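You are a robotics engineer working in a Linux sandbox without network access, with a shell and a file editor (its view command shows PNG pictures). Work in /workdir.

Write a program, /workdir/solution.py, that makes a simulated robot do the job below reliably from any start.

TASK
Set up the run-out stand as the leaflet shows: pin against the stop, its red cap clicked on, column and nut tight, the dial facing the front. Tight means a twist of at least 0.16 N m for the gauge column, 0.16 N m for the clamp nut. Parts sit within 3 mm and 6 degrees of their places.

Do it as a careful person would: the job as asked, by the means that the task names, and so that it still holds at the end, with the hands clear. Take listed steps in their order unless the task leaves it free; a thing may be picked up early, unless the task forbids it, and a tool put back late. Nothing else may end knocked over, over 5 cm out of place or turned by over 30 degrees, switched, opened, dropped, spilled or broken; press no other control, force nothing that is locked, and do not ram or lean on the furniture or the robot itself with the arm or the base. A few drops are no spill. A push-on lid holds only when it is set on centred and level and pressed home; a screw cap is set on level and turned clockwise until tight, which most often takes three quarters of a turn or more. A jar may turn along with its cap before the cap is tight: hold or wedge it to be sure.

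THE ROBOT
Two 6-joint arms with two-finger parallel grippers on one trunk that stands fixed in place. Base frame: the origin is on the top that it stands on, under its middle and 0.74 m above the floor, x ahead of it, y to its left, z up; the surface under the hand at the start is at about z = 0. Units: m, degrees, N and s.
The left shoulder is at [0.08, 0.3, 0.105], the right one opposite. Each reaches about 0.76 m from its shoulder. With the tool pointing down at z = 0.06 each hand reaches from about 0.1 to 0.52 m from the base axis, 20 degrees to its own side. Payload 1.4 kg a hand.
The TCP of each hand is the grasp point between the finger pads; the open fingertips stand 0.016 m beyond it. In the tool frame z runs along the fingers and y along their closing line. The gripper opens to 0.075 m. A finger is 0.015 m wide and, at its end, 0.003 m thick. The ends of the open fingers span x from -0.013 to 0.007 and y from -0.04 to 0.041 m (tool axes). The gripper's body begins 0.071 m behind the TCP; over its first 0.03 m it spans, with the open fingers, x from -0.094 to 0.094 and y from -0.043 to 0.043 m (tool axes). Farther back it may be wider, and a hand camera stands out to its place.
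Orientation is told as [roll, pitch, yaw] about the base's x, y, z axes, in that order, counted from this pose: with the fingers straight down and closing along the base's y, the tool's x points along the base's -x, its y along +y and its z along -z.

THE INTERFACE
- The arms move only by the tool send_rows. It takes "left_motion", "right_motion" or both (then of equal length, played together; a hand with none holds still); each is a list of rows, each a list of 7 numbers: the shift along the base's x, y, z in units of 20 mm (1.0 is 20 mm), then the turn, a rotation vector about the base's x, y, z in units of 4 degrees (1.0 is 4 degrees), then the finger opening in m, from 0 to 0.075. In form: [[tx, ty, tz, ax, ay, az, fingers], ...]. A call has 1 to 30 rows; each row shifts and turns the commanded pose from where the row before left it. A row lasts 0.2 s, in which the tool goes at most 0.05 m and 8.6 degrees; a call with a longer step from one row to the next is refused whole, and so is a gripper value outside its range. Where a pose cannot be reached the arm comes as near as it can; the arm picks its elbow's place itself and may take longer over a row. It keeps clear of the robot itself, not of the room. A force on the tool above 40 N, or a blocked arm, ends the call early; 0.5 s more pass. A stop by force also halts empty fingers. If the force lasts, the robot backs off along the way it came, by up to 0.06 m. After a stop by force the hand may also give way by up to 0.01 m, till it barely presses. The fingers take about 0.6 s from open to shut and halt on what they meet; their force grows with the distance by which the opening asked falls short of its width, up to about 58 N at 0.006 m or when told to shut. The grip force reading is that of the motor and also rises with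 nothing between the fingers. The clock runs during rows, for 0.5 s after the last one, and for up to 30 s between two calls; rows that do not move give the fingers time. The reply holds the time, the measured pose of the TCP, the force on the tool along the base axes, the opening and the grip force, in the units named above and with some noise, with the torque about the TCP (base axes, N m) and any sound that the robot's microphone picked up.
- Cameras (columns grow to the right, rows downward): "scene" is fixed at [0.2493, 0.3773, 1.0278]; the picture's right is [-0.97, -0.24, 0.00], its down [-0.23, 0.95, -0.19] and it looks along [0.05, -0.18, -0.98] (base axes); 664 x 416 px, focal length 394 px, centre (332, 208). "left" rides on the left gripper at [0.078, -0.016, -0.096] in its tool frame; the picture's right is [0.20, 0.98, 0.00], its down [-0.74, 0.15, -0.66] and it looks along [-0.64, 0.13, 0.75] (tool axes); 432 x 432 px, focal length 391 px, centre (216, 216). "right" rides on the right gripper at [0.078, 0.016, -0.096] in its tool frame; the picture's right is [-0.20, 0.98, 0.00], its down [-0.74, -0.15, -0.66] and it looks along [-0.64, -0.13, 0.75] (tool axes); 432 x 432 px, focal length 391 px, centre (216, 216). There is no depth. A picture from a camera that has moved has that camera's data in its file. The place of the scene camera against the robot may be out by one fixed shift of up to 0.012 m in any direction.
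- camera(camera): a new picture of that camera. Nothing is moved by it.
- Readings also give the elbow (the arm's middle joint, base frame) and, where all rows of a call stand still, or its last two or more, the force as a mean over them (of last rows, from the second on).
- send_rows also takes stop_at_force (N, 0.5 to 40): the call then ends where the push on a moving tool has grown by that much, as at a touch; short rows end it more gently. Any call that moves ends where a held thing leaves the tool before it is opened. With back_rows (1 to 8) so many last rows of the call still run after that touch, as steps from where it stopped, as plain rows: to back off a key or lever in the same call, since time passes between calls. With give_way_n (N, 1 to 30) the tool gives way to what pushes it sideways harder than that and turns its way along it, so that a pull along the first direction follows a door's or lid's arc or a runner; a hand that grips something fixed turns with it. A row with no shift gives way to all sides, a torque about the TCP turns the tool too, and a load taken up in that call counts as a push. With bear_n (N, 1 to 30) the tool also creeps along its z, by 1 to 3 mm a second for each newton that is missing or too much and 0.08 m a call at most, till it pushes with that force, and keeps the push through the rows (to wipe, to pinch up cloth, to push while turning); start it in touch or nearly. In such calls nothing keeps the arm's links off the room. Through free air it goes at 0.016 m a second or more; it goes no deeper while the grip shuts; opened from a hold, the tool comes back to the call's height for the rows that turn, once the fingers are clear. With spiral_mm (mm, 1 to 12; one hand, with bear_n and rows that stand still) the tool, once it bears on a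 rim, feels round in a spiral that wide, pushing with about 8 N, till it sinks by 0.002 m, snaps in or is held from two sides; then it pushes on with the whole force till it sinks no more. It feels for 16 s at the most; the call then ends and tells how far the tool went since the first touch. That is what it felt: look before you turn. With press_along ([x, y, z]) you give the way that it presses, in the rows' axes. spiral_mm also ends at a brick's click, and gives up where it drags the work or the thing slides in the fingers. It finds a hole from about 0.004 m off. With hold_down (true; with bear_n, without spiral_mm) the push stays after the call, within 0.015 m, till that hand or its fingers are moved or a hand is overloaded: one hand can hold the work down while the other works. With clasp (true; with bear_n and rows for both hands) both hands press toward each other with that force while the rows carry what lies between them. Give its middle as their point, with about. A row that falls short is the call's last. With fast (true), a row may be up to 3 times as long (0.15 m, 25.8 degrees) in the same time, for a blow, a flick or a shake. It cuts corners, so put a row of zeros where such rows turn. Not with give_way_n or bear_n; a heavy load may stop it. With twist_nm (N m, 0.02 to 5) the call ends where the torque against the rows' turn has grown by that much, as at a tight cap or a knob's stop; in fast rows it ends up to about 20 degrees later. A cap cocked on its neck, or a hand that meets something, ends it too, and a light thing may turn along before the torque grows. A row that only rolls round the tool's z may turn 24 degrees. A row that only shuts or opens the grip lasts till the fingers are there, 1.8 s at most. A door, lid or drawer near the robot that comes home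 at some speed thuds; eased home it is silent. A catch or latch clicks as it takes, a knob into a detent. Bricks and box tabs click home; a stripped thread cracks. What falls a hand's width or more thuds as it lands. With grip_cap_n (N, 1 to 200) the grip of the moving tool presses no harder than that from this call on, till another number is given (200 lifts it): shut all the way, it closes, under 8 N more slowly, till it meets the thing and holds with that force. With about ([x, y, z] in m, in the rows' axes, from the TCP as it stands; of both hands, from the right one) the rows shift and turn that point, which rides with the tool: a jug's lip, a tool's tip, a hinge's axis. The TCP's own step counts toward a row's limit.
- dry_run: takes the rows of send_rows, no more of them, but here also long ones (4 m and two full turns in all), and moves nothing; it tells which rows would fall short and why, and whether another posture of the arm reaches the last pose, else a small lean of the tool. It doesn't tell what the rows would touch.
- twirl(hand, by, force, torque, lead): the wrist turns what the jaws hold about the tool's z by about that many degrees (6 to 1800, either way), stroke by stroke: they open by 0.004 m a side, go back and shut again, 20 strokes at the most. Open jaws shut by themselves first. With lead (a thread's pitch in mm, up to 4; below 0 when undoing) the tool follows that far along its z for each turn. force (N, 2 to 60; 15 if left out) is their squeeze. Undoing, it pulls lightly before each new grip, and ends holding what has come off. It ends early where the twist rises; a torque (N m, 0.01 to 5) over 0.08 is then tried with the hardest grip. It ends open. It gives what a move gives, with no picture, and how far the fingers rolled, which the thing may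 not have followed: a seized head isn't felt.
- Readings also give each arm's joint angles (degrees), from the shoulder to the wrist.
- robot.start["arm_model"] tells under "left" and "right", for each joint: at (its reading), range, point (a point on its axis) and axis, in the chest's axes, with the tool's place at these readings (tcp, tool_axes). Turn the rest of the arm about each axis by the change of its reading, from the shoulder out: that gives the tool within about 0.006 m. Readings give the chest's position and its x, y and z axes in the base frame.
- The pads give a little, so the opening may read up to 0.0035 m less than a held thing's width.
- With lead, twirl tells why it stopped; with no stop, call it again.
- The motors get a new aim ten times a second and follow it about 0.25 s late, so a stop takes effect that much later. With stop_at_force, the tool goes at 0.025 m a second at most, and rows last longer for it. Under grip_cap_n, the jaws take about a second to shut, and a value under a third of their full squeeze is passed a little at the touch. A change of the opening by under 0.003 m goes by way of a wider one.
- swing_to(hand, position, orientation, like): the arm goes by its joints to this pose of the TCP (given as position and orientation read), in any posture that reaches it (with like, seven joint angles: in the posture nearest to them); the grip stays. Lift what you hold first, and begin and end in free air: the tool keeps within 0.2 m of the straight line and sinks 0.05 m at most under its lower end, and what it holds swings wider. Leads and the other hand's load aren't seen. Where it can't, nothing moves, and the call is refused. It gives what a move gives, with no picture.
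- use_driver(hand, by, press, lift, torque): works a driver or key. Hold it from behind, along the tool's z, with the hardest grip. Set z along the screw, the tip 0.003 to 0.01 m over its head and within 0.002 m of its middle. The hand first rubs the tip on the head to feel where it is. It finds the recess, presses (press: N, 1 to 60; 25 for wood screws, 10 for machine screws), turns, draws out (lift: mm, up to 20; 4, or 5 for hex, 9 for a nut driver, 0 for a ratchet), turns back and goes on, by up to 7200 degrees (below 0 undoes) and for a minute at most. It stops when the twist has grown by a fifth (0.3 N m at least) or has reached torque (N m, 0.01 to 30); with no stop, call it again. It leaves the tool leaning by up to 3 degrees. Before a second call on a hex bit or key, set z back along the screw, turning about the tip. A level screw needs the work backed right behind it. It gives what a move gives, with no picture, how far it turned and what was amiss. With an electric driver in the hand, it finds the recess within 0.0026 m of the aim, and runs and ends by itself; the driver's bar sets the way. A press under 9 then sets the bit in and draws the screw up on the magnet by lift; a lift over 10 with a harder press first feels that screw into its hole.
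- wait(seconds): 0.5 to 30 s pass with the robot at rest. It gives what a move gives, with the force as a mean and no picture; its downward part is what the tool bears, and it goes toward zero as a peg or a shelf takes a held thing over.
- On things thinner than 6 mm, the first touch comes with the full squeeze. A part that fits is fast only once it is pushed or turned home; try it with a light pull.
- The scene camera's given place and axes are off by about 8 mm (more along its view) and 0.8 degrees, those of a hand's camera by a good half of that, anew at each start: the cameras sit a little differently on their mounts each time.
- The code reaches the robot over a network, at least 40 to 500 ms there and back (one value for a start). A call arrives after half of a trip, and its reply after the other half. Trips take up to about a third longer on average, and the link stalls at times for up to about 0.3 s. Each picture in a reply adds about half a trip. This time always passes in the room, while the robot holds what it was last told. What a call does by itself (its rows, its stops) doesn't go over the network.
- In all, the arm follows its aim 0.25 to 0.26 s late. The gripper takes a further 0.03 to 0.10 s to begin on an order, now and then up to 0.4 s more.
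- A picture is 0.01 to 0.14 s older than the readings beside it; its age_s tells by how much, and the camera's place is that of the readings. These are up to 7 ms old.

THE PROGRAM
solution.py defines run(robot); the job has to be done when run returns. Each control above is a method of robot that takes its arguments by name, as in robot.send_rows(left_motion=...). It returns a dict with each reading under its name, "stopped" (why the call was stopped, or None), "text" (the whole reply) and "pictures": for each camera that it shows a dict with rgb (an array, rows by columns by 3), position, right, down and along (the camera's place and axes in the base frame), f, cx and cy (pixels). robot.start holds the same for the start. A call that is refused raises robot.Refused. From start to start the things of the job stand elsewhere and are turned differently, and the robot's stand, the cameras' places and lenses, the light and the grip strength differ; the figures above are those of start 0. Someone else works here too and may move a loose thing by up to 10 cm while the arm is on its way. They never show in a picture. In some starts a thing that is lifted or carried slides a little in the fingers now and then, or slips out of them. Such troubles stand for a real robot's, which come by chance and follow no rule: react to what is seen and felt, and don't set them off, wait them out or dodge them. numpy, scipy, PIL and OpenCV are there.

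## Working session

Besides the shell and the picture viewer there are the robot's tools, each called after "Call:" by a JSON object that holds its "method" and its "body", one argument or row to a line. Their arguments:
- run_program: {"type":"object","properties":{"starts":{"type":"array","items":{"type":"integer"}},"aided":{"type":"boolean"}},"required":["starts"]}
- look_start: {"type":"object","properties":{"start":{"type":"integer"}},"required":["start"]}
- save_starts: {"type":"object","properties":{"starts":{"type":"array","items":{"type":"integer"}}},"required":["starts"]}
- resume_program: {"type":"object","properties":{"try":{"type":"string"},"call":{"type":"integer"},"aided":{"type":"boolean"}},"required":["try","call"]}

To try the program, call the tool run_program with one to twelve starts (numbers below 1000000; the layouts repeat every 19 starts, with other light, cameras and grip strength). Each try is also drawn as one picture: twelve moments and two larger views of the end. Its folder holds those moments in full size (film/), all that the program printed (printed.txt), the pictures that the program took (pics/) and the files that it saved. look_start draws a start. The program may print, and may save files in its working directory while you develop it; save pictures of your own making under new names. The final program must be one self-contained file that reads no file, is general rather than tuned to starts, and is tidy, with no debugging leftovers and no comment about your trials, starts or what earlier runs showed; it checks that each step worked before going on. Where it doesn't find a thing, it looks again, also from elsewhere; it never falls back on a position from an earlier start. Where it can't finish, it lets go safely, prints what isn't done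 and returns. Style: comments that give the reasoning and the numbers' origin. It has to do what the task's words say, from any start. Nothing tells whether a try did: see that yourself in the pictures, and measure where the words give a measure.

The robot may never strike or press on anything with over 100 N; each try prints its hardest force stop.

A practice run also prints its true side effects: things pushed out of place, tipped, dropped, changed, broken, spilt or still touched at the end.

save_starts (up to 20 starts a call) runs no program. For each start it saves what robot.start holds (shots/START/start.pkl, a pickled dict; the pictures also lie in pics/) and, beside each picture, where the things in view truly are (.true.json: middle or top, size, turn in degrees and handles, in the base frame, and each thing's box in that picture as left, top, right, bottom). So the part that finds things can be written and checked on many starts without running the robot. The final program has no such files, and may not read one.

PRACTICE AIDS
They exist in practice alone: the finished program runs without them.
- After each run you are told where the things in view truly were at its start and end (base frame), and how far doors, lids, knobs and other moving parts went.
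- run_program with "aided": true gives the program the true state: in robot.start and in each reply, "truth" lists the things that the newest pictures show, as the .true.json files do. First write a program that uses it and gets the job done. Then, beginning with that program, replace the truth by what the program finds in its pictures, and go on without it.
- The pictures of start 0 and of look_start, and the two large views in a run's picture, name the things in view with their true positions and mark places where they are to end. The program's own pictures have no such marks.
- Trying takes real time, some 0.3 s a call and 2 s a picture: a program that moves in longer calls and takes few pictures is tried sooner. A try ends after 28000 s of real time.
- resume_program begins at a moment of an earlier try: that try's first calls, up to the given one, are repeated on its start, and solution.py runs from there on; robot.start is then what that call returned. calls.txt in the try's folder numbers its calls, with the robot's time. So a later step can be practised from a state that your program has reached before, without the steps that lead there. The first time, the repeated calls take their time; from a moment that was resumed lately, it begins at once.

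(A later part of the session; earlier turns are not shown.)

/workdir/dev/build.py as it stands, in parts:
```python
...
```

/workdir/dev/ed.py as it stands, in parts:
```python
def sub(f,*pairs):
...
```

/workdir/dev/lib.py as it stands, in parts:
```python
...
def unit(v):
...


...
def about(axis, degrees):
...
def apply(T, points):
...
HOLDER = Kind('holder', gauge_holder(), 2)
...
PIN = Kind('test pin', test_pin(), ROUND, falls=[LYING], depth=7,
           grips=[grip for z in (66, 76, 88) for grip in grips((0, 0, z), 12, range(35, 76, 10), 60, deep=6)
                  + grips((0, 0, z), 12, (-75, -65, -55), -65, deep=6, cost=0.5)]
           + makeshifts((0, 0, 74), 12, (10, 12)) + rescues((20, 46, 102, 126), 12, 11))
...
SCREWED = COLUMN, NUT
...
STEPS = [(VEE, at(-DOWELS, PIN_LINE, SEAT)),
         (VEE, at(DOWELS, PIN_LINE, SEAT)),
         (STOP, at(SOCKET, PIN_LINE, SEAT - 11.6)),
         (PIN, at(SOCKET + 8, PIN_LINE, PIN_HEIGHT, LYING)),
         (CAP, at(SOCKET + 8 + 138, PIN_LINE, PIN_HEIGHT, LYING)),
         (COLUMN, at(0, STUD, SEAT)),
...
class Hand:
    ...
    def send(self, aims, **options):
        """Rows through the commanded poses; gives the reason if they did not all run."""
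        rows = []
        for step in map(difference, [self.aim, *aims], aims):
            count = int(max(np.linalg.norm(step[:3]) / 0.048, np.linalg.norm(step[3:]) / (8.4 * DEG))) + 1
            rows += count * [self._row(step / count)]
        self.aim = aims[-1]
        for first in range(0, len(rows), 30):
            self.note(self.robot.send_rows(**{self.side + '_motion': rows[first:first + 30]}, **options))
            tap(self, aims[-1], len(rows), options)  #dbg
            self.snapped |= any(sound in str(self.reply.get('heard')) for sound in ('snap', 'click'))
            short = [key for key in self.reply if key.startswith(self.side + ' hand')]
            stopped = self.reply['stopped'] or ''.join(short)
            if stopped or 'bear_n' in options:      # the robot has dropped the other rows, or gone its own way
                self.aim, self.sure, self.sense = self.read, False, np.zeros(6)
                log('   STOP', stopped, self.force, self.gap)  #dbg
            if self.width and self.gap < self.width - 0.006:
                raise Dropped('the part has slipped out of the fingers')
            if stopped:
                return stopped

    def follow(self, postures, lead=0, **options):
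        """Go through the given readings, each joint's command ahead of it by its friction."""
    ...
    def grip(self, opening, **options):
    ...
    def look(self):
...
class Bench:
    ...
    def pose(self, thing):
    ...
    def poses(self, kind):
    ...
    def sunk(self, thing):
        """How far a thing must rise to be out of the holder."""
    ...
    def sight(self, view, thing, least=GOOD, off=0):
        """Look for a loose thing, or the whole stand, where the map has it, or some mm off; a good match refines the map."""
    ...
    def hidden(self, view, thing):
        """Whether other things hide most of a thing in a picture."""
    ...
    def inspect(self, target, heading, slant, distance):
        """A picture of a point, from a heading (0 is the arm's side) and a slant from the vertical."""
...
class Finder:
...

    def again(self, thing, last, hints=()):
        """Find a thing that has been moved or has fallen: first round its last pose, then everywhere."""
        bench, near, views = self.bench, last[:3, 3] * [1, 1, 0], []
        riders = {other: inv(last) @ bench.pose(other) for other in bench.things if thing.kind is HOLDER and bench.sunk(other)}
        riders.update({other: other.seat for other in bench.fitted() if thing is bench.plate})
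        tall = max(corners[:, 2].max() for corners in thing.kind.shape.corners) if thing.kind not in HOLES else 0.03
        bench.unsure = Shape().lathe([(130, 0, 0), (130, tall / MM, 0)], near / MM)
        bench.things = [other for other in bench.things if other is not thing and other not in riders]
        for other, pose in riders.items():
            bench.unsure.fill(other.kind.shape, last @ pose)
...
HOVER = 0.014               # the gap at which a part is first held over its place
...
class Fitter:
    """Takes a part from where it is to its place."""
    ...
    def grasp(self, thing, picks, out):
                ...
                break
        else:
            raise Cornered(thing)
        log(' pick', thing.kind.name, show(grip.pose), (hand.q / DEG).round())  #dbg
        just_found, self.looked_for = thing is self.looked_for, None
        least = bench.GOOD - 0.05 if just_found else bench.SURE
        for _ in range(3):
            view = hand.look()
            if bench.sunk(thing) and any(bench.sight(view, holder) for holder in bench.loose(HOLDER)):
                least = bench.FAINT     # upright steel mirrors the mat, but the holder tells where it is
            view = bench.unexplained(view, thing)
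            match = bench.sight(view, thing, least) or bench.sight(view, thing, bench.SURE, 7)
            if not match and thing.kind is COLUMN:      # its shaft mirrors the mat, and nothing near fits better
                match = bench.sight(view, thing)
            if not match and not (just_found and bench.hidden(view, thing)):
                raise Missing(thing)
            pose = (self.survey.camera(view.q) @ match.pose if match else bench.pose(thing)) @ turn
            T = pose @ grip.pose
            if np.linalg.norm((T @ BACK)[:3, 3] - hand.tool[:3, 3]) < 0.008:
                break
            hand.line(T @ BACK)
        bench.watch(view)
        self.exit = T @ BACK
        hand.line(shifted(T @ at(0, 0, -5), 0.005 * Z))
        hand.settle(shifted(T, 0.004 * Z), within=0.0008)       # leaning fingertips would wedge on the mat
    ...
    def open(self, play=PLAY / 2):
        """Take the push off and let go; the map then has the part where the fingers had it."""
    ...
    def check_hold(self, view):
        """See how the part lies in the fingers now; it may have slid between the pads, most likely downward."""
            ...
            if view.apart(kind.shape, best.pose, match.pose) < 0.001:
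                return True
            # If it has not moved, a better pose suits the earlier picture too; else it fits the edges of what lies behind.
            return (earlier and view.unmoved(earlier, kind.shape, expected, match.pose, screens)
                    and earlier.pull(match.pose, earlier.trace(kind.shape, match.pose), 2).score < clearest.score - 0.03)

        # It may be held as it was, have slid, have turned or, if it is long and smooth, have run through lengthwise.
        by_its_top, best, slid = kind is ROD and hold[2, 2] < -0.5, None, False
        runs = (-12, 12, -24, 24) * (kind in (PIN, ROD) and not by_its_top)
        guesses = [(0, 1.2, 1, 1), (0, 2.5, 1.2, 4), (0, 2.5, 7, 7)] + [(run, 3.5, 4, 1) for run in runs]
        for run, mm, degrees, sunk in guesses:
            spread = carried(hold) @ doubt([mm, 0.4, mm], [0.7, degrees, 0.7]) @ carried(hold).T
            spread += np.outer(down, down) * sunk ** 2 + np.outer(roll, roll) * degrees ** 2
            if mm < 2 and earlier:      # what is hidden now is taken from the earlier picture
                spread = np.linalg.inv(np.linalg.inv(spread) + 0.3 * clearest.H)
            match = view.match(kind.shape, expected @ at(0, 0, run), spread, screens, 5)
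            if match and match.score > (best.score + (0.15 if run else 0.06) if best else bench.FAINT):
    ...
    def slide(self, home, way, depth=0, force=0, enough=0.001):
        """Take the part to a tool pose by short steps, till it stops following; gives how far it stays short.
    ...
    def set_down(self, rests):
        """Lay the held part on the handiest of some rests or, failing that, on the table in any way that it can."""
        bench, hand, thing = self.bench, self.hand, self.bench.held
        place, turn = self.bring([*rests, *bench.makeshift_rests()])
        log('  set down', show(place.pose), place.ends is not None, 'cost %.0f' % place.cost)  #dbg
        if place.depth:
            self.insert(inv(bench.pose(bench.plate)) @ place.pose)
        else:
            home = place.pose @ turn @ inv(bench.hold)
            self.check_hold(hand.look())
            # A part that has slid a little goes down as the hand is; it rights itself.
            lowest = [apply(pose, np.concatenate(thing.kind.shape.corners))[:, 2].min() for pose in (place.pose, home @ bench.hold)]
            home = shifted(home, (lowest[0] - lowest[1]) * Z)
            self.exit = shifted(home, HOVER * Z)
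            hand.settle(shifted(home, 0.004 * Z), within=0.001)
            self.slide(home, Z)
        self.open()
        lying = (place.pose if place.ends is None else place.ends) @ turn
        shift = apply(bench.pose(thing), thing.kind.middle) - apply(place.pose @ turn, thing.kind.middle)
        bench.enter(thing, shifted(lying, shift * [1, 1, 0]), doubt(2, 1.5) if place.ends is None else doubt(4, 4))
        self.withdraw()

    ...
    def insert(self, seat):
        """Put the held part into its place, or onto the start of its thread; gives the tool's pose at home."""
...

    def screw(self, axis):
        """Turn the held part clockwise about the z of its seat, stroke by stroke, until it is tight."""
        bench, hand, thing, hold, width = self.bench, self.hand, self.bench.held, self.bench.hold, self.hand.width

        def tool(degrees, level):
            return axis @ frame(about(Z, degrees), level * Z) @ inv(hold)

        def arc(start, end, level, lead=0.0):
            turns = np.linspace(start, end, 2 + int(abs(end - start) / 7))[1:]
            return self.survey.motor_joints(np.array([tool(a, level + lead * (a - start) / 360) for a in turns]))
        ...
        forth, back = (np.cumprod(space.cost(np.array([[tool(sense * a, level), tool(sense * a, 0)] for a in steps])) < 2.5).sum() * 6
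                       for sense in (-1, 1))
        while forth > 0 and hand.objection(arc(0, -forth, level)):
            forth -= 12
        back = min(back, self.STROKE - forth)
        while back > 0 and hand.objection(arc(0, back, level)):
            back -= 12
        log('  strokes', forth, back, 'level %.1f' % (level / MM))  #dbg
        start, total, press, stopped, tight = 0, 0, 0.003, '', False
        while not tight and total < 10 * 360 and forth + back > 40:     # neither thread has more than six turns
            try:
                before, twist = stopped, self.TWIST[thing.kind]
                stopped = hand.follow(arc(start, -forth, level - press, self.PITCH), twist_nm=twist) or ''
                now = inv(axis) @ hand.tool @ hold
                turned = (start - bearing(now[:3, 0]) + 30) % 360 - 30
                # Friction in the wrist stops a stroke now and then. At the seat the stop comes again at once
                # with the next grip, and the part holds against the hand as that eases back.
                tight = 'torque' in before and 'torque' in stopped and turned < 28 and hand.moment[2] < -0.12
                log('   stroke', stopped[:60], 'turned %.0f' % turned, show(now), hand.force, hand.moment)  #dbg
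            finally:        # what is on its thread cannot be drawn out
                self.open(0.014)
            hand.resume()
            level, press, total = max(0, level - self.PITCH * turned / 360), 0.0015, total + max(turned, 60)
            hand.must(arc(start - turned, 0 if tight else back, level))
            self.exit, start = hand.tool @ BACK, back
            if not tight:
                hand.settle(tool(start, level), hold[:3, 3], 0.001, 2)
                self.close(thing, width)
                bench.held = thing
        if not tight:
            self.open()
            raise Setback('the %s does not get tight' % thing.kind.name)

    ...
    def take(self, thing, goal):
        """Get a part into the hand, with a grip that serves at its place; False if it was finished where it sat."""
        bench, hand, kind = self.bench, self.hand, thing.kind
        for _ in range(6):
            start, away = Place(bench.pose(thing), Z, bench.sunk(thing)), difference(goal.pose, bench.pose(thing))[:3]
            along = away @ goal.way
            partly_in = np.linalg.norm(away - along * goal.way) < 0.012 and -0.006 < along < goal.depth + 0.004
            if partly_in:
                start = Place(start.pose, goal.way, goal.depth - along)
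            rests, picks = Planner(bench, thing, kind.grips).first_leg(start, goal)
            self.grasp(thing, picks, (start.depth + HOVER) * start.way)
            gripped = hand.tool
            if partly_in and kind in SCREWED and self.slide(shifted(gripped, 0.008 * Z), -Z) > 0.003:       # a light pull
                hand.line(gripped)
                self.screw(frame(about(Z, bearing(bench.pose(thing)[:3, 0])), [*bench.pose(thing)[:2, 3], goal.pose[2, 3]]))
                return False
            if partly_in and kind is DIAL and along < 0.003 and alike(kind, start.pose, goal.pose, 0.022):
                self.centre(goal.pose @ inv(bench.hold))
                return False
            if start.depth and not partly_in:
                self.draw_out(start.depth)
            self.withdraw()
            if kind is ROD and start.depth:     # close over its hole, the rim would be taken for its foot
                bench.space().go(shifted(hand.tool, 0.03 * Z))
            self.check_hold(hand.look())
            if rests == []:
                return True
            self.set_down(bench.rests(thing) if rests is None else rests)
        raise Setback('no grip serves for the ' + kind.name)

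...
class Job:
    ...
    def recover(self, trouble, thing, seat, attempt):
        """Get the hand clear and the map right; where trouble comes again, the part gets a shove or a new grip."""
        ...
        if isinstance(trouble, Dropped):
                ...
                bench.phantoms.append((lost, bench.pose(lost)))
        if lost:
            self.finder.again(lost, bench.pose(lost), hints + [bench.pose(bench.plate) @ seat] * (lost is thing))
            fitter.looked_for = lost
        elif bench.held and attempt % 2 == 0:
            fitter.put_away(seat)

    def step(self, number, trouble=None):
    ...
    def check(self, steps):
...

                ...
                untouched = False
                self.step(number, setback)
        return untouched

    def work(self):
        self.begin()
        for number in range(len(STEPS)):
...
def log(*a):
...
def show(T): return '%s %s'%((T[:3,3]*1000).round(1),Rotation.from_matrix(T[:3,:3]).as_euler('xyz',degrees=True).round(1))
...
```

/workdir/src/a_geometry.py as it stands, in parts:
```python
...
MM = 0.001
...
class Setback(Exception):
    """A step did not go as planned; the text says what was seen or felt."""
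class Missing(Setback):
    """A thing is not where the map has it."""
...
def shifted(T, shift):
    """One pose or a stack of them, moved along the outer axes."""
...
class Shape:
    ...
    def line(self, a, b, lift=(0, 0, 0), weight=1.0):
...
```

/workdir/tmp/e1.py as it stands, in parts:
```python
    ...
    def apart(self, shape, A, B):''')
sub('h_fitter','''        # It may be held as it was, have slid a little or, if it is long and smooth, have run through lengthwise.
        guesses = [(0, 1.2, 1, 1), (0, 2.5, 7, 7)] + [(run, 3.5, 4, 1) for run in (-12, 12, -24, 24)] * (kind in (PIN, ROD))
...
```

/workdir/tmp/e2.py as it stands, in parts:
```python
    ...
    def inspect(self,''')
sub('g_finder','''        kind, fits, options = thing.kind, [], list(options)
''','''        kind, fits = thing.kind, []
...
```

```bash
cd /workdir && for r in 036_start1000 032_start29; do n=$(grep -n "closed on" runs/$r/log.txt | head -1 | cut -d: -f1); sed -n "$((n-22)),$((n+3))p" runs/$r/log.txt | cut -c1-175; echo; done;  n=$(grep -n "closed on" runs/036_start1008/log.txt | tail -1 | cut -d: -f1); sed -n "$((n-24)),$((n+3))p" runs/036_start1008/log.txt | cut -c1-175
```

```text
[ 470]  pick gauge column [ 0.  0. 62.] [180.   0. 180.] [-59.  36.  46.  94.   1.  92.]
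[ 471]   sight gauge column score 0.74 len 173 [-1.35  2.58  0.58 -0.41  0.1   1.3 ] 121
[ 475]   gripped 0.0154 54.9 [-0.07  0.3  -0.07  0.01 -0.   -0.11]
[ 477]   hold score 0.70 len 139 [ 1.16  0.45  0.3   0.15  0.66 -0.  ]  tilt 0.3 z 58.2 [(1, 57)] 122
[ 487]   hold score 0.77 len 139 [ 0.19 -0.02 -0.17  0.11 -0.17 -0.  ]  tilt 0.4 z 87.8 [(1, 90)] 123
[ 488]   plate score 0.78 len 179 [-1.28  0.11  1.05  0.39 -0.08  0.07] 124
[ 488]    tempered [-1.42 -0.    0.73  0.16  0.04  0.11]
[ 488]   miss [-1.02  2.14 -7.88 -0.13  0.45  0.17]
[ 492]   hold score 0.76 len 140 [ 0.14 -0.02 -0.15  0.06 -0.09 -0.  ]  tilt 0.6 z 81.8 [(1, 84)] 125
[ 492]   plate score 0.77 len 173 [-0.04 -1.    0.38  0.13 -0.28  0.03] 126
[ 492]    tempered [-0.22 -1.09  0.09 -0.05 -0.08  0.05]
[ 492]   miss [-2.06  0.52 -2.73  0.2   0.63 -0.19]
[ 497]   hold score 0.78 len 140 [ 0.18 -0.01 -0.19  0.04 -0.13 -0.  ]  tilt 0.5 z 79.2 [(1, 81)] 127
[ 497]   plate score 0.73 len 176 [ 0.23 -0.97  0.16 -0.06 -0.13  0.05] 128
[ 497]    tempered [ 0.05 -0.99 -0.1  -0.1  -0.05  0.04]
[ 497]   miss [-0.15 -0.04 -0.36 -0.26  0.02 -0.07]
[ 501]      slide level 9.0 short 10.2 [ 1.4 -0.3 -0. ] [ 0.3  0.4 -0.2] [-0.5  0.3 -0.7]
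[ 501]      slide level 7.0 short 8.1 [ 1.1 -0.5 -0. ] [ 0.3  0.3 -0.2] [ 1.7 -0.7 -2. ]
[ 502]      slide level 5.0 short 7.1 [ 1.3 -0.9 -0. ] [ 0.4  0.4 -0.2] [ 0.   0.1 -0.4]
[ 502]   insert gauge column 0 short 7.1 False
[ 503]   strokes 162 42 level 7.1
[ 510]    stroke  turned 161 [-0.8  1.6  4.7] [  -0.1   -0.  -161. ] [ 1.2 -1.1  1.7] [ 0.05 -0.02  0.04]
[ 519]   closed on 0.0003
[ 520] STEP 5 gauge column the gauge column is not where it was t=644
[ 534]  rank gauge column 2 15 [0.41, 0.33] [ 343.1 -101.9   15.6] [-178.3   85.8 -136.6]
[ 542]  rank gauge column 2 8 [0.35, 0.33] [408.6 -33.7  15.1] [179.5  85.5  51.6]

[ 960] STEP 5 gauge column  t=548
[ 960]  plan gauge column direct 1.2
[ 965]  pick gauge column [ 0.  0. 62.] [180.  20. 180.] [ 2. 42. 38. 81. -2.  0.]
[ 966]   sight gauge column score 0.59 len 194 [-0.42  1.4  -0.7  -0.28  0.32  0.15] 105
[ 973]   gripped 0.0148 53.7 [ 1.24 -0.28  1.78 -0.01 -0.34 -0.07]
[ 976]   hold score 0.63 len 143 [-0.06 -0.22 -0.75 -0.2  -0.76  0.09]  tilt 0.5 z 61.2 [(0, 63)] 106
[ 987]   hold score 0.77 len 143 [ 0.25  0.04 -0.15  0.14 -0.22 -0.05]  tilt 0.4 z 86.1 [(1, 88)] 107
[ 987]   plate score 0.81 len 114 [-0.4   0.58  1.16  0.74 -0.13  0.2 ] 108
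[ 987]    tempered [-0.72  0.41  0.77  0.27 -0.02  0.19]
[ 987]   miss [ 1.75  2.59 -7.05  0.1  -0.43  0.17]
[ 994]   hold score 0.78 len 144 [ 0.07  0.01 -0.08  0.05 -0.02 -0.01]  tilt 0.6 z 79.4 [(1, 81)] 109
[ 994]   plate score 0.83 len 103 [-0.12  0.61  1.1   0.71 -0.13  0.07] 110
[ 994]    tempered [-0.48  0.53  0.71  0.27 -0.03  0.13]
[ 994]   miss [ 0.65  0.52 -0.38 -0.21  0.49 -0.08]
[1001]      slide level 9.7 short 9.8 [-0.1  0.2 -0. ] [ 0.1 -0.1 -0.1] [ 0.7 -0.3 -1.9]
[1002]      slide level 7.7 short 6.6 [ 0.2  0.5 -0. ] [-0.  -0.1 -0.1] [ 2.3  0.8 -1.1]
[1004]      slide level 5.7 short 5.4 [3.3 1.3 0. ] [-0.3  0.6 -0.1] [2.1 0.6 1.5]
[1006]      slide level 3.7 short 4.9 [3.  1.4 0. ] [-0.2  0.6 -0.1] [-0.6  0.3  1.9]
[1008]      slide level 1.7 short 4.5 [3.1 0.9 0. ] [-0.2  0.6 -0.1] [1.  0.4 8.4]
[1008]   insert gauge column 0 short 4.5 False
[1009]   strokes 174 30 level 4.5
[1024]    stroke  turned 172 [-0.6  3.2  4.3] [  -0.3    0.2 -172.4] [-2.1 -1.4  3.6] [ 0.03 -0.02  0.05]
[1043]   closed on 0.0001
[1044] STEP 5 gauge column the gauge column is not where it was t=609
[1067]  rank gauge column 2 15 [0.5, 0.41, 0.36, 0.35] [ 659.4 -186.6   16.2] [-178.    85.8  -45.5]
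[1086]  rank gauge column 2 13 [0.47, 0.46, 0.42, 0.38] [ 661.9 -189.4   14.6] [179.9  85.8 -47. ]

[ 881]   located red cap 2 [ 0.26  0.08  0.57  0.75 -0.71 -0.  ] TRUE [ 0.6 -0.6 -0.1]/-90/90 [-50.0, -122.0]
[ 881] STEP 9 clamp nut  t=1141
[ 882]  plan clamp nut direct 1.9
[ 885]  pick clamp nut [ 0.  0. 20.] [180.   0. 180.] [-66.  -3. 107.  72.   3.   5.]
[ 886]   sight clamp nut score 0.85 len 109 [-3.43 -0.09 -0.33  0.02  0.32 -0.12] 162
[ 891]   gripped 0.0298 52.7 [-1.18  0.06 -1.05 -0.08  0.56  0.14]
[ 893]   hold score 0.78 len 78 [ 0.99  0.59 -1.09 -0.1  -1.46  0.03]  tilt 0.9 z 23.4 [(0, 23)] 163
[ 903]   hold score 0.79 len 78 [ 0.15 -0.01 -0.17 -0.02 -0.07 -0.  ]  tilt 0.4 z 136.2 [(1, 138)] 164
[ 903]   plate score 0.81 len 676 [ 0.59  0.34 -0.31 -0.05  0.02  0.19] 165
[ 903]    tempered [ 0.61  0.36 -0.26 -0.04  0.02  0.15]
[ 903]   miss [ 0.65 -2.72 -8.96  0.08  0.12 -0.03]
[ 909]   hold score 0.82 len 79 [ 0.11 -0.01 -0.15 -0.01  0.06 -0.  ]  tilt 0.3 z 126.8 [(1, 128)] 166
[ 909]   plate score 0.81 len 623 [ 1.33  0.58 -0.24  0.05  0.16 -0.23] 167
[ 909]    tempered [ 1.38  0.51 -0.33  0.01  0.09 -0.19]
[ 909]   miss [-0.32 -0.83  0.46  0.13  0.16 -0.15]
[ 911]      slide level 8.8 short 9.0 [-0.6 -0.4  0. ] [-0.  -0.   0.2] [-0.1  0.1  1.1]
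[ 912]      slide level 6.8 short 5.7 [-1.1 -0.6  0. ] [-0.  -0.2  0.2] [-0.6 -0.2  0.9]
[ 914]      slide level 4.8 short 4.6 [-0.9 -0.4  0. ] [-0.  -0.   0.1] [0.  0.9 6.7]
[ 915]      slide level 2.8 short 4.3 [-1.  -0.8  0. ] [0.  0.  0.2] [1.5 1.2 9.6]
[ 917]      slide level 0.8 short 3.7 [-1.1 -0.4  0. ] [0.2 0.  0. ] [ 0.5  1.1 11.7]
[ 917]   insert clamp nut 0 short 3.7 False
[ 918]   strokes 192 12 level 3.7
[ 929]    stroke  turned 191 [ 6.7 -1.2  4. ] [  0.6   2.2 169.3] [-0.3 -0.5 11.6] [-0.01  0.12  0.08]
[ 932]    KEYS {'heard': 'thud'}
[ 937]   closed on 0.0001
[ 938] STEP 9 clamp nut the clamp nut is not where it was t=1216
[ 976]  rank clamp nut 2 21 [0.61, 0.57, 0.52, 0.5] [356.4 218.9  42.9] [-179.9    0.1 -180. ]
[1013]  rank clamp nut 2 22 [0.58, 0.49, 0.48, 0.46] [352.5 218.2  42.6] [180.   -0.  179.9]
```

```bash
cd /workdir && cat dev/ed.py | head -20; python - <<'EOF'
import sys; sys.path.insert(0,'dev')
from ed import *
sub('h_fitter',"runs = (-12, 12, -24, 24) * (kind","runs = (-12, 12, -24, 24, -36, -48) * (kind")
sub('h_fitter',"""            gripped = hand.tool
            if partly_in and kind in SCREWED and self.slide(shifted(gripped, 0.008 * Z), -Z) > 0.003:       # a light pull
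                hand.line(gripped)
""","""            if partly_in and kind in SCREWED and self.on_thread():
""")
sub('h_fitter',"""            self.check_hold(hand.look())
            if rests == []:
""","""            for _ in range(3):      # what has run through the fingers may still stand in its hole
                self.check_hold(hand.look())
                lag = start.depth + HOVER - (bench.pose(thing) - start.pose)[:3] @ [*kind.middle, 1] @ start.way
                log('  lag %.1f' % (lag / MM))  #dbg
                if lag < 0.7 * HOVER:
                    break
                hand.line(shifted(hand.tool, lag * start.way), 0.006)
            if rests == []:
""")
sub('h_fitter',"""    def screw(self, axis):
""","""    def on_thread(self):
        \"\"\"Whether the held part stays put under a light pull; the arm itself gives by up to 4 mm.\"\"\"
        tool = self.hand.tool
        self.exit = shifted(tool, 0.012 * Z)
        stays = self.slide(self.exit, -Z, 0, 5, 0.004) > 0.004
        log('   on thread', stays, '%.1f' % ((self.hand.tool - tool)[2, 3] / MM), self.hand.force)  #dbg
        if stays:
            self.hand.line(tool)
        return stays

    def screw(self, axis):
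""")
sub('h_fitter',"""        start, total, press, stopped, tight = 0, 0, 0.003, '', False
""","""        start, total, press, stopped, tight, loose = 0, 0, 0.003, '', False, False
""")
sub('h_fitter',"""show(now), hand.force, hand.moment)  #dbg
            finally:        # what is on its thread cannot be drawn out
                self.open(0.014)
""","""show(now), hand.force, hand.moment)  #dbg
                loose = not total and turned > 80 and not self.on_thread()      # let go, it would fall
            finally:        # what is on its thread cannot be drawn out
                if not loose:
                    self.open(0.014)
            if loose:
                raise Setback('the %s has not caught its thread' % thing.kind.name)
""")
sub('e_hand',"""        if stopped:
            raise Setback('the arm did not get through: ' + stopped)
""","""        if stopped:
            self.barred.append(postures[-1])
            raise Setback('the arm did not get through: ' + stopped)
""")
sub('h_fitter',"""            if bench.sunk(thing) and any(bench.sight(view, holder) for holder in bench.loose(HOLDER)):
                least = bench.FAINT     # upright steel mirrors the mat, but the holder tells where it is
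""","""            unseen = [holder for holder in bench.loose(HOLDER) if bench.sunk(thing) and not bench.sight(view, holder)]
            if bench.sunk(thing) and not unseen:
                least = bench.FAINT     # upright steel mirrors the mat, but the holder tells where it is
""")
sub('h_fitter',"""            if not match and not (just_found and bench.hidden(view, thing)):
                raise Missing(thing)
""","""            if not match and not (just_found and bench.hidden(view, thing)):
                raise Missing([*unseen, thing][0])
""")
EOF
grep -h "sight holder" runs/03[0-6]*/log.txt | awk '{for(i=1;i<=NF;i++) if($i=="score") print $(i+1)}' | sort | uniq -c | head -30; grep -n "class Missing" -B12 -A22 src/a_geometry.py
```

```text
def sub(f,*pairs):
    p='/workdir/src/'+f+('' if f.endswith('.py') else '.py');s=open(p).read()
    for a,b in zip(pairs[::2],pairs[1::2]):
        assert s.count(a)==1,(f,s.count(a),a[:70])
        s=s.replace(a,b)
    open(p,'w').write(s)
def cut(f,start,end,new):
    p='/workdir/src/'+f+('' if f.endswith('.py') else '.py');s=open(p).read()
    assert s.count(start)==1,(f,s.count(start),start)
    i=s.index(start);j=s.index(end,i+1) if end else len(s)
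    open(p,'w').write(s[:i]+new+s[j:])
      1 0.44
      2 0.48
      2 0.49
      1 0.50
      1 0.51
      2 0.52
      1 0.53
      1 0.54
      2 0.56
      2 0.57
      2 0.58
      3 0.59
      1 0.60
      1 0.62
      2 0.64
      4 0.65
      5 0.66
      3 0.67
      1 0.68
     13 0.69
      1 0.70
      6 0.71
      6 0.72
     12 0.73
     14 0.74
      6 0.75
     11 0.76
      4 0.77
      7 0.78
     12 0.79
19-from scipy.spatial.transform import Rotation
20-
21-MM = 0.001
22-DEG = np.pi / 180
23-X, Y, Z = np.eye(3)
24-DOWN = np.diag([-1.0, 1.0, -1.0])       # the tool's axes at orientation [0, 0, 0]
25-
26-
27-class Setback(Exception):
28-    """A step did not go as planned; the text says what was seen or felt."""
29-
30-
31:class Missing(Setback):
32-    """A thing is not where the map has it."""
33-
34-    def __init__(self, thing):
35-        super().__init__('the %s is not where it was' % thing.kind.name)
36-        self.thing = thing
37-
38-
39-class Cornered(Setback):
40-    """The fingers cannot get round a thing where it lies."""
41-
42-    def __init__(self, thing):
43-        super().__init__('no grip on the %s is within reach' % thing.kind.name)
44-        self.cornered = thing
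45-
46-
47-class Dropped(Setback):
48-    """The fingers have lost what they held."""
49-
50-
51-class GivenUp(Exception):
52-    """A step has failed too often."""
53-
```

```bash
cd /workdir && python - <<'EOF'
import sys; sys.path.insert(0,'dev')
from ed import *
sub('i_job',"""        if lost:
            self.finder.again(""","""        if lost:
            if lost.kind.grips:
                self.finder.check_holder()
            self.finder.again(""")
sub('i_job',"""                self.step(number, setback)
        return untouched
""","""                self.step(number, setback)
        if steps < len(STEPS):
            self.finder.check_holder()
        return untouched
""")
sub('g_finder',"""    def again(self, thing, last, hints=()):
""","""    def check_holder(self):
        \"\"\"The holder stands loose, so a mishap may have moved it; its mere colour shows only a large shift.\"\"\"
        bench = self.bench
        for holder in bench.loose(HOLDER):
            view = bench.inspect(apply(bench.pose(holder), HOLDER.middle), 0, 30, 0.3)
            if view and not bench.sight(view, holder, bench.SURE):
                self.again(holder, bench.pose(holder))

    def again(self, thing, last, hints=()):
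""")
EOF
grep -h END runs/03[2-6]*/log.txt | sed 's/.*gauge arm/arm/' | cut -c1-140; cat dev/x_drop.py
```

```text
[2246] END [] t=1218 vee 0.6, vee 1.1, stop 0.4, pin 0.9, cap 1.0, column 1.3, sleeve 1.7, rod 1.0, arm 0.7/0/2, nut 0.7, dial 0.8/1/1
[2285] END [] t=1287 vee 0.8, vee 0.6, stop 0.5, pin 0.8, cap 0.6, column 1.2, sleeve 1.0, rod 0.6, arm 0.9/0/2, nut 0.5, dial 0.7/1/1
[2208] END [] t=1205 vee 0.6, vee 0.7, stop 0.5, pin 0.2, cap 1.1, column 1.2, sleeve 0.7, rod 0.4, arm 0.6/0/2, nut 0.4, dial 0.5/2/1
[2742] END [] t=1641 vee 0.7, vee 1.0, stop 0.6, pin 0.5, cap 0.4, column 1.1, sleeve 0.7, rod 0.1, arm 0.9/-1/2, nut 0.3, dial 0.4/0/1
[2622] END [] t=1609 vee 0.8, vee 1.0, stop 0.9, pin 1.3, cap 0.4, column 1.5, sleeve 0.8, rod 0.9, arm 0.8/0/2, nut 1.1, dial 1.0/-1/0
[2198] END [] t=1294 vee 0.5, vee 0.5, stop 0.2, pin 0.8, cap 1.0, column 1.6, sleeve 1.3, rod 0.7, arm 1.1/0/2, nut 1.2, dial 1.3/0/1
[2686] END [] t=1612 vee 0.6, vee 0.5, stop 0.6, pin 0.7, cap 0.7, column 1.1, sleeve 0.7, rod 0.3, arm 0.8/0/2, nut 0.3, dial 1.4/0/2
[3142] END [] t=2016 vee 0.4, vee 0.5, stop 0.1, pin 0.7, cap 1.0, column 1.1, sleeve 0.7, rod 0.8, arm 0.9/0/2, nut 0.3, dial 0.6/0/1
[2451] END [] t=1404 vee 1.3, vee 1.1, stop 0.8, pin 1.6, cap 1.3, column 1.3, sleeve 0.8, rod 0.7, arm 0.6/0/2, nut 0.7, dial 1.0/0/1
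arm', 'clamp nut', 'dial gauge'] t=1125 vee 0.6, vee 0.9, stop 0.8, pin 0.8, cap 0.9, column 1.3, sleeve 0.9, rod 0.9
[2766] END [] t=1764 vee 0.5, vee 0.7, stop 0.6, pin 1.0, cap 1.0, column 1.2, sleeve 0.8, rod 0.4, arm 0.6/0/2, nut 0.5, dial 0.6/0/0
[2151] END [] t=1197 vee 0.5, vee 0.4, stop 0.7, pin 0.6, cap 0.9, column 1.1, sleeve 0.7, rod 0.4, arm 0.7/-1/2, nut 0.3, dial 1.1/-1/2
[1800] END [] t=1364 vee 0.6, vee 0.9, stop 0.3, pin 0.7, cap 0.6, column 1.3, sleeve 0.9, rod 0.9, arm 0.7/-1/2, nut 0.7, dial 1.4/1/2
[2041] END [] t=1664 vee 1.1, vee 0.5, stop 1.0, pin 0.9, cap 0.5, column 1.8, sleeve 1.0, rod 0.9, arm 1.2/0/2, nut 1.4, dial 0.9/0/2
[1690] END [] t=1176 vee 0.6, vee 1.1, stop 0.4, pin 0.9, cap 1.1, column 1.3, sleeve 0.9, rod 1.0, arm 0.7/-1/2, nut 0.7, dial 0.9/1/1
[1985] END [] t=1517 vee 1.0, vee 1.0, stop 0.2, pin 0.6, cap 0.2, column 1.2, sleeve 0.8, rod 0.7, arm 1.1/0/2, nut 0.5, dial 1.4/1/1
[1793] END [] t=1310 vee 1.0, vee 0.7, stop 0.5, pin 0.5, cap 0.5, column 1.2, sleeve 1.0, rod 0.6, arm 0.9/1/2, nut 0.5, dial 1.4/0/1
[1706] END [] t=1200 vee 1.3, vee 0.6, stop 1.9, pin 1.2, cap 0.5, column 1.3, sleeve 0.9, rod 1.4, arm 1.0/0/2, nut 0.7, dial 0.3/1/0
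[2086] END [] t=1651 vee 0.9, vee 0.6, stop 1.6, pin 1.2, cap 0.7, column 1.4, sleeve 1.1, rod 0.5, arm 0.9/0/2, nut 1.0, dial 0.5/1/0
[1776] END [] t=1319 vee 0.6, vee 0.7, stop 0.5, pin 0.2, cap 0.4, column 1.2, sleeve 0.7, rod 0.4, arm 0.6/0/2, nut 0.4, dial 1.4/0/1
[1720] END [] t=1209 vee 0.7, vee 1.1, stop 1.2, pin 0.6, cap 0.4, column 1.1, sleeve 1.1, rod 0.1, arm 0.9/-1/2, nut 0.3, dial 1.2/-1/2
[2391] END [] t=2041 vee 1.0, vee 1.2, stop 1.5, pin 2.4, cap 1.7, column 1.4, sleeve 1.1, rod 0.9, arm 1.3/-3/2, nut 0.9, dial 2.5/-1/2
[1933] END [] t=1508 vee 0.6, vee 0.9, stop 0.8, pin 0.8, cap 0.9, column 1.3, sleeve 0.9, rod 0.9, arm 1.1/-1/2, nut 0.7, dial 1.4/0/1
[1794] END [] t=1351 vee 0.6, vee 0.9, stop 1.1, pin 0.8, cap 0.9, column 1.3, sleeve 0.9, rod 0.9, arm 0.7/0/2, nut 0.7, dial 0.4/-1/1
[2046] END [] t=1423 vee 0.8, vee 1.0, stop 1.6, pin 1.0, cap 1.3, column 1.5, sleeve 0.8, rod 0.9, arm 0.8/0/2, nut 1.1, dial 0.9/0/1
[1757] END [] t=1252 vee 0.5, vee 0.5, stop 0.2, pin 0.8, cap 1.0, column 1.6, sleeve 1.3, rod 0.7, arm 1.1/0/2, nut 1.2, dial 1.3/1/1
[1892] END [] t=1251 vee 0.6, vee 1.0, stop 0.6, pin 0.6, cap 0.4, column 1.1, sleeve 0.7, rod 0.1, arm 1.2/-1/2, nut 0.3, dial 1.8/1/1
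[1956] END [] t=1385 vee 0.7, vee 0.5, stop 0.4, pin 0.8, cap 0.6, column 1.1, sleeve 0.7, rod 0.3, arm 0.8/1/2, nut 0.3, dial 0.9/-1/1
[2414] END [] t=1874 vee 0.4, vee 1.1, stop 0.9, pin 0.5, cap 0.7, column 1.1, sleeve 0.7, rod 0.4, arm 0.9/0/2, nut 0.3, dial 0.6/0/0
[1989] END [] t=1386 vee 0.5, vee 0.6, stop 0.5, pin 0.6, cap 0.5, column 1.4, sleeve 0.7, rod 0.1, arm 0.8/-1/2, nut 0.9, dial 1.4/0/1
[1762] END [] t=1154 vee 1.3, vee 1.1, stop 0.5, pin 0.4, cap 0.4, column 1.3, sleeve 0.8, rod 0.7, arm 0.6/0/2, nut 0.7, dial 0.6/0/2
[2020] END [] t=1554 vee 0.9, vee 0.7, stop 0.8, pin 1.0, cap 0.9, column 1.2, sleeve 0.8, rod 0.6, arm 1.2/-1/2, nut 0.5, dial 0.6/0/0
[1937] END [] t=1397 vee 0.8, vee 0.4, stop 0.9, pin 1.0, cap 1.0, column 1.1, sleeve 1.3, rod 0.4, arm 0.7/-1/2, nut 0.3, dial 1.1/0/2
[2100] END [] t=1588 vee 0.9, vee 0.6, stop 1.6, pin 1.2, cap 1.1, column 1.4, sleeve 1.1, rod 0.5, arm 0.9/0/2, nut 1.0, dial 0.5/1/0
[1911] END [] t=1380 vee 0.4, vee 1.5, stop 0.6, pin 0.5, cap 1.0, column 1.4, sleeve 1.3, rod 1.0, arm 1.5/0/2, nut 0.9, dial 1.5/-1/2
[2111] END [] t=1622 vee 0.6, vee 0.9, stop 1.1, pin 0.8, cap 0.9, column 1.3, sleeve 0.9, rod 0.9, arm 0.7/0/2, nut 0.7, dial 1.4/0/1
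[1359] END [] t=1540 vee 0.5, vee 0.5, stop 1.4, pin 0.8, cap 1.1, column 1.6, sleeve 0.8, rod 0.7, arm 0.6/-1/2, nut 1.2, dial 1.8/-1/2
[1651] END [] t=1793 vee 1.0, vee 1.1, stop 0.4, pin 0.9, cap 1.0, column 1.3, sleeve 0.9, rod 1.0, arm 1.0/-1/2, nut 0.7, dial 0.8/0/1
[1496] END [] t=1811 vee 0.5, vee 0.4, stop 0.7, pin 0.6, cap 0.9, column 1.6, sleeve 0.7, rod 0.4, arm 0.9/0/2, nut 1.1, dial 0.6/2/0

# dev only: let go of the part in mid-carry, to exercise the recovery
import random as _random
_DROP=dict(done=set(),job=None)
_reach=Space.reach; _must=Hand.must; _row=Hand._row; _step=Job.step
def _step2(self,number,trouble=None):
    _DROP['job']=self;_DROP['n']=number
    return _step(self,number,trouble)
def _reach2(self,goal,speed=0.035,then=()):
    n=_DROP.get('n')
    self.hand.doom=self.load is not None and n not in _DROP['done'] and n in DROP_STEPS and _random.random()<DROP_P
    try: return _reach(self,goal,speed,then)
    finally: self.hand.doom=False
def _must2(self,postures,**o):
    if getattr(self,'doom',False) and len(postures)>4:
        _DROP['done'].add(_DROP['n']);self.doom=False
        k=_random.randint(2,len(postures)-2);self.count=k;w=self.width
        _must(self,postures[:k+4],**o);self.count=None
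        log('  INDUCED',k,len(postures),show(self.tool))
        self.width=None;self.grip(w+0.012);self.width=w
        raise Dropped('induced')
    return _must(self,postures,**o)
def _row2(self,step):
    if getattr(self,'count',None) is not None:
        self.count-=1
        if self.count==0: self.opening=min(OPEN,self.width+0.012)
    return _row(self,step)
Space.reach=_reach2;Hand.must=_must2;Hand._row=_row2;Job.step=_step2
DROP_STEPS=range(11);DROP_P=0.6
```

```bash
cd /workdir && cat > dev/x_holder.py <<'EOF'

# dev only: drag the holder by the pin, then let the pin run through the fingers, to exercise the recovery
import random as _random
_H=dict(n=0)
_draw=Fitter.draw_out
def _draw2(self,depth):
    hand,g=self.hand,self.hand.tool
    if self.bench.held.kind is PIN:
        _H['n']+=1
        if _H['n']==1:
            holder=self.bench.poses(HOLDER)[0]
            away=unit((g[:3,3]-self.bench.pose(self.bench.plate)[:3,3])*[1,1,0])
            way=about(Z,_random.uniform(-60,60))@away
            log('  INDUCED drag',way)
            hand.line(shifted(g,0.015*Z),0.004);hand.line(shifted(g,0.015*Z+0.03*way),0.003);hand.line(shifted(g,0.015*Z+0.022*way),0.003);hand.line(shifted(g,0.003*Z+0.022*way),0.003)
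            self.open();raise Setback('induced')
        if _H['n']==2:
            w=hand.width;hand.width=None;hand.grip(w+0.008);hand.line(shifted(g,0.04*Z),0.005);hand.grip(0);hand.width=w
            log('  INDUCED run')
            return hand.line(shifted(g,(depth+HOVER)*Z),0.006)
    return _draw(self,depth)
Fitter.draw_out=_draw2
EOF
python dev/build.py dev/x_holder.py
```

```text
(no output)
```

Call:
{"method": "run_program", "body": {
  "starts": [1001,59,60,61],
  "aided": true
}}

```text
start 1001: the program ran to its end; ended at 1368 s after 978 calls; force stops 0; side effects: none; picture: runs/039_start1001/film.png
truly, at the start (base frame, m): stand base middle [0.302, 0.18, 0.016], turned -126.0 degrees; vee block middle [0.365, 0.348, 0.02], turned -141.0 degrees; vee block middle [0.286, 0.393, 0.02], turned -17.0 degrees; end stop middle [0.451, 0.468, 0.031], turned -108.0 degrees; stepped test pin middle [0.437, 0.3, 0.083], turned -169.0 degrees; guide rod middle [0.489, 0.31, 0.065], turned -169.0 degrees; height sleeve middle [0.304, -0.001, 0.025], turned -110.0 degrees; gauge arm middle [0.115, 0.167, 0.008], turned 136.0 degrees; dial gauge middle [0.558, 0.324, 0.061], turned -157.0 degrees; turning cap middle [0.198, 0.064, 0.009], turned -150.0 degrees; clamp nut middle [0.132, 0.108, 0.01], turned -132.0 degrees; gauge holder middle [0.497, 0.312, 0.023], turned -169.0 degrees; marker pen middle [0.262, -0.346, 0.009], turned -165.0 degrees; leaflet middle [0.604, 0.055, 0.133], turned -134.0 degrees
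truly, at the end (base frame, m): stand base middle [0.302, 0.18, 0.016], turned -126.0 degrees; vee block middle [0.301, 0.236, 0.043], turned -126.0 degrees; vee block middle [0.249, 0.164, 0.043], turned 54.0 degrees; end stop middle [0.325, 0.269, 0.042], turned -126.0 degrees; stepped test pin middle [0.277, 0.202, 0.059], turned 144.0 degrees; guide rod middle [0.309, 0.175, 0.058], turned 147.0 degrees; height sleeve middle [0.338, 0.154, 0.065], turned -86.0 degrees; gauge arm middle [0.308, 0.177, 0.097], turned -127.0 degrees; dial gauge middle [0.276, 0.201, 0.12], turned -126.0 degrees; turning cap middle [0.235, 0.144, 0.059], turned 144.0 degrees; gauge column middle [0.338, 0.154, 0.068], turned -83.0 degrees; clamp nut middle [0.338, 0.154, 0.116], turned -133.0 degrees; marker pen middle [0.262, -0.346, 0.009], turned -165.0 degrees; worn wheel middle [-0.12, -0.474, 0.007], turned -135.0 degrees; gauge holder middle [0.496, 0.322, 0.023], turned -178.0 degrees
test pin: induced
test pin: the arm cannot bring the test pin to its place
The stand is set up.

start 59: the program ran to its end; ended at 1624 s after 1068 calls; force stops 1, the hardest at 40 N; side effects: none; picture: runs/039_start59/film.png
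truly, at the start (base frame, m): stand base middle [0.321, 0.173, 0.016], turned -112.0 degrees; vee block middle [0.295, 0.39, 0.02], turned -127.0 degrees; vee block middle [0.341, 0.502, 0.02], turned -85.0 degrees; end stop middle [0.427, 0.51, 0.031], turned -93.0 degrees; stepped test pin middle [0.563, 0.254, 0.083], turned -125.0 degrees; guide rod middle [0.594, 0.298, 0.065], turned -125.0 degrees; height sleeve middle [0.114, 0.053, 0.025], turned -108.0 degrees; gauge arm middle [0.128, 0.182, 0.008], turned 127.0 degrees; dial gauge middle [0.634, 0.355, 0.061], turned -113.0 degrees; turning cap middle [0.053, 0.107, 0.009], turned -169.0 degrees; gauge column middle [0.296, -0.023, 0.045], turned -130.0 degrees; clamp nut middle [0.159, 0.108, 0.01], turned -159.0 degrees; marker pen middle [0.262, -0.346, 0.009], turned -165.0 degrees; gauge holder middle [0.599, 0.304, 0.023], turned -125.0 degrees; leaflet middle [0.583, 0.024, 0.133], turned -141.0 degrees
truly, at the end (base frame, m): stand base middle [0.321, 0.173, 0.016], turned -112.0 degrees; vee block middle [0.306, 0.228, 0.043], turned -112.0 degrees; vee block middle [0.273, 0.144, 0.043], turned 68.0 degrees; end stop middle [0.321, 0.265, 0.042], turned -22.0 degrees; stepped test pin middle [0.29, 0.188, 0.059], turned 158.0 degrees; guide rod middle [0.328, 0.17, 0.058], turned -142.0 degrees; gauge arm middle [0.326, 0.171, 0.097], turned -111.0 degrees; dial gauge middle [0.288, 0.185, 0.12], turned -113.0 degrees; turning cap middle [0.264, 0.122, 0.059], turned -22.0 degrees; clamp nut middle [0.361, 0.157, 0.116], turned 112.0 degrees; marker pen middle [0.262, -0.346, 0.009], turned -165.0 degrees
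test pin: induced
test pin: the arm cannot bring the test pin to its place
test pin: the test pin is not where it was
test pin: the part has slipped out of the fingers
The stand is set up.

start 60: the program ran to its end; ended at 1385 s after 964 calls; force stops 1, the hardest at 40 N; side effects: none; picture: runs/039_start60/film.png
truly, at the start (base frame, m): stand base middle [0.289, 0.195, 0.016], turned -125.0 degrees; vee block middle [0.429, 0.274, 0.02], turned -160.0 degrees; vee block middle [0.425, 0.417, 0.02], turned -39.0 degrees; end stop middle [0.43, 0.537, 0.031], turned -159.0 degrees; stepped test pin middle [0.467, 0.15, 0.083], turned -124.0 degrees; guide rod middle [0.497, 0.195, 0.065], turned -124.0 degrees; height sleeve middle [0.339, -0.036, 0.025], turned -122.0 degrees; gauge arm middle [0.074, 0.136, 0.008], turned 105.0 degrees; dial gauge middle [0.536, 0.253, 0.061], turned -112.0 degrees; turning cap middle [0.217, -0.037, 0.009], turned -152.0 degrees; gauge column middle [0.381, 0.006, 0.045], turned -119.0 degrees; clamp nut middle [0.222, 0.041, 0.01], turned -145.0 degrees; marker pen middle [0.262, -0.346, 0.009], turned -165.0 degrees; gauge holder middle [0.502, 0.201, 0.023], turned -124.0 degrees; leaflet middle [0.562, -0.004, 0.133], turned -133.0 degrees
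truly, at the end (base frame, m): stand base middle [0.289, 0.195, 0.016], turned -125.0 degrees; vee block middle [0.287, 0.251, 0.043], turned -125.0 degrees; vee block middle [0.235, 0.178, 0.043], turned 55.0 degrees; end stop middle [0.31, 0.284, 0.042], turned 145.0 degrees; stepped test pin middle [0.263, 0.217, 0.059], turned 145.0 degrees; guide rod middle [0.295, 0.19, 0.058], turned -154.0 degrees; height sleeve middle [0.325, 0.169, 0.065], turned -101.0 degrees; gauge arm middle [0.294, 0.191, 0.097], turned -126.0 degrees; dial gauge middle [0.261, 0.215, 0.12], turned -126.0 degrees; turning cap middle [0.221, 0.158, 0.059], turned 145.0 degrees; gauge column middle [0.325, 0.169, 0.068], turned -48.0 degrees; clamp nut middle [0.325, 0.169, 0.116], turned 142.0 degrees; marker pen middle [0.262, -0.346, 0.009], turned -165.0 degrees; gauge holder middle [0.517, 0.204, 0.023], turned -116.0 degrees
test pin: induced
test pin: the arm cannot bring the test pin to its place
test pin: the test pin is not where it was
The stand is set up.

start 61: the program ran to its end; ended at 1595 s after 962 calls; force stops 0; side effects: none; picture: runs/039_start61/film.png
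truly, at the start (base frame, m): stand base middle [0.321, 0.165, 0.016], turned -128.0 degrees; vee block middle [0.281, 0.332, 0.02], turned -121.0 degrees; vee block middle [0.391, 0.454, 0.02], turned -89.0 degrees; end stop middle [0.327, 0.469, 0.031], turned -139.0 degrees; stepped test pin middle [0.489, 0.29, 0.083], turned -128.0 degrees; guide rod middle [0.522, 0.333, 0.065], turned -128.0 degrees; height sleeve middle [0.249, -0.042, 0.025], turned -105.0 degrees; gauge arm middle [0.1, 0.095, 0.008], turned 161.0 degrees; dial gauge middle [0.564, 0.389, 0.061], turned -116.0 degrees; turning cap middle [0.137, -0.024, 0.009], turned -145.0 degrees; gauge column middle [0.347, -0.008, 0.045], turned -114.0 degrees; clamp nut middle [0.22, 0.041, 0.01], turned -124.0 degrees; marker pen middle [0.262, -0.346, 0.009], turned -165.0 degrees; leaflet middle [0.583, 0.031, 0.133], turned -133.0 degrees; gauge holder middle [0.526, 0.34, 0.023], turned -128.0 degrees
truly, at the end (base frame, m): stand base middle [0.321, 0.165, 0.016], turned -128.0 degrees; vee block middle [0.323, 0.222, 0.043], turned -128.0 degrees; vee block middle [0.267, 0.151, 0.043], turned -128.0 degrees; end stop middle [0.347, 0.253, 0.042], turned -128.0 degrees; stepped test pin middle [0.296, 0.188, 0.059], turned 142.0 degrees; guide rod middle [0.328, 0.16, 0.058], turned -161.0 degrees; height sleeve middle [0.356, 0.138, 0.065], turned -71.0 degrees; gauge arm middle [0.326, 0.161, 0.097], turned -128.0 degrees; dial gauge middle [0.294, 0.186, 0.12], turned -129.0 degrees; turning cap middle [0.252, 0.131, 0.059], turned 142.0 degrees; gauge column middle [0.356, 0.138, 0.068], turned -48.0 degrees; clamp nut middle [0.356, 0.138, 0.116], turned -130.0 degrees; marker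 pen middle [0.262, -0.346, 0.009], turned -165.0 degrees; worn wheel middle [-0.12, -0.474, 0.007], turned -135.0 degrees; gauge holder middle [0.534, 0.334, 0.023], turned -120.0 degrees
test pin: induced
test pin: the arm cannot bring the test pin to its place
test pin: the test pin has turned in the fingers
test pin: the arm cannot bring the test pin to its place
test pin: the test pin is not where it was
The stand is set up.
```

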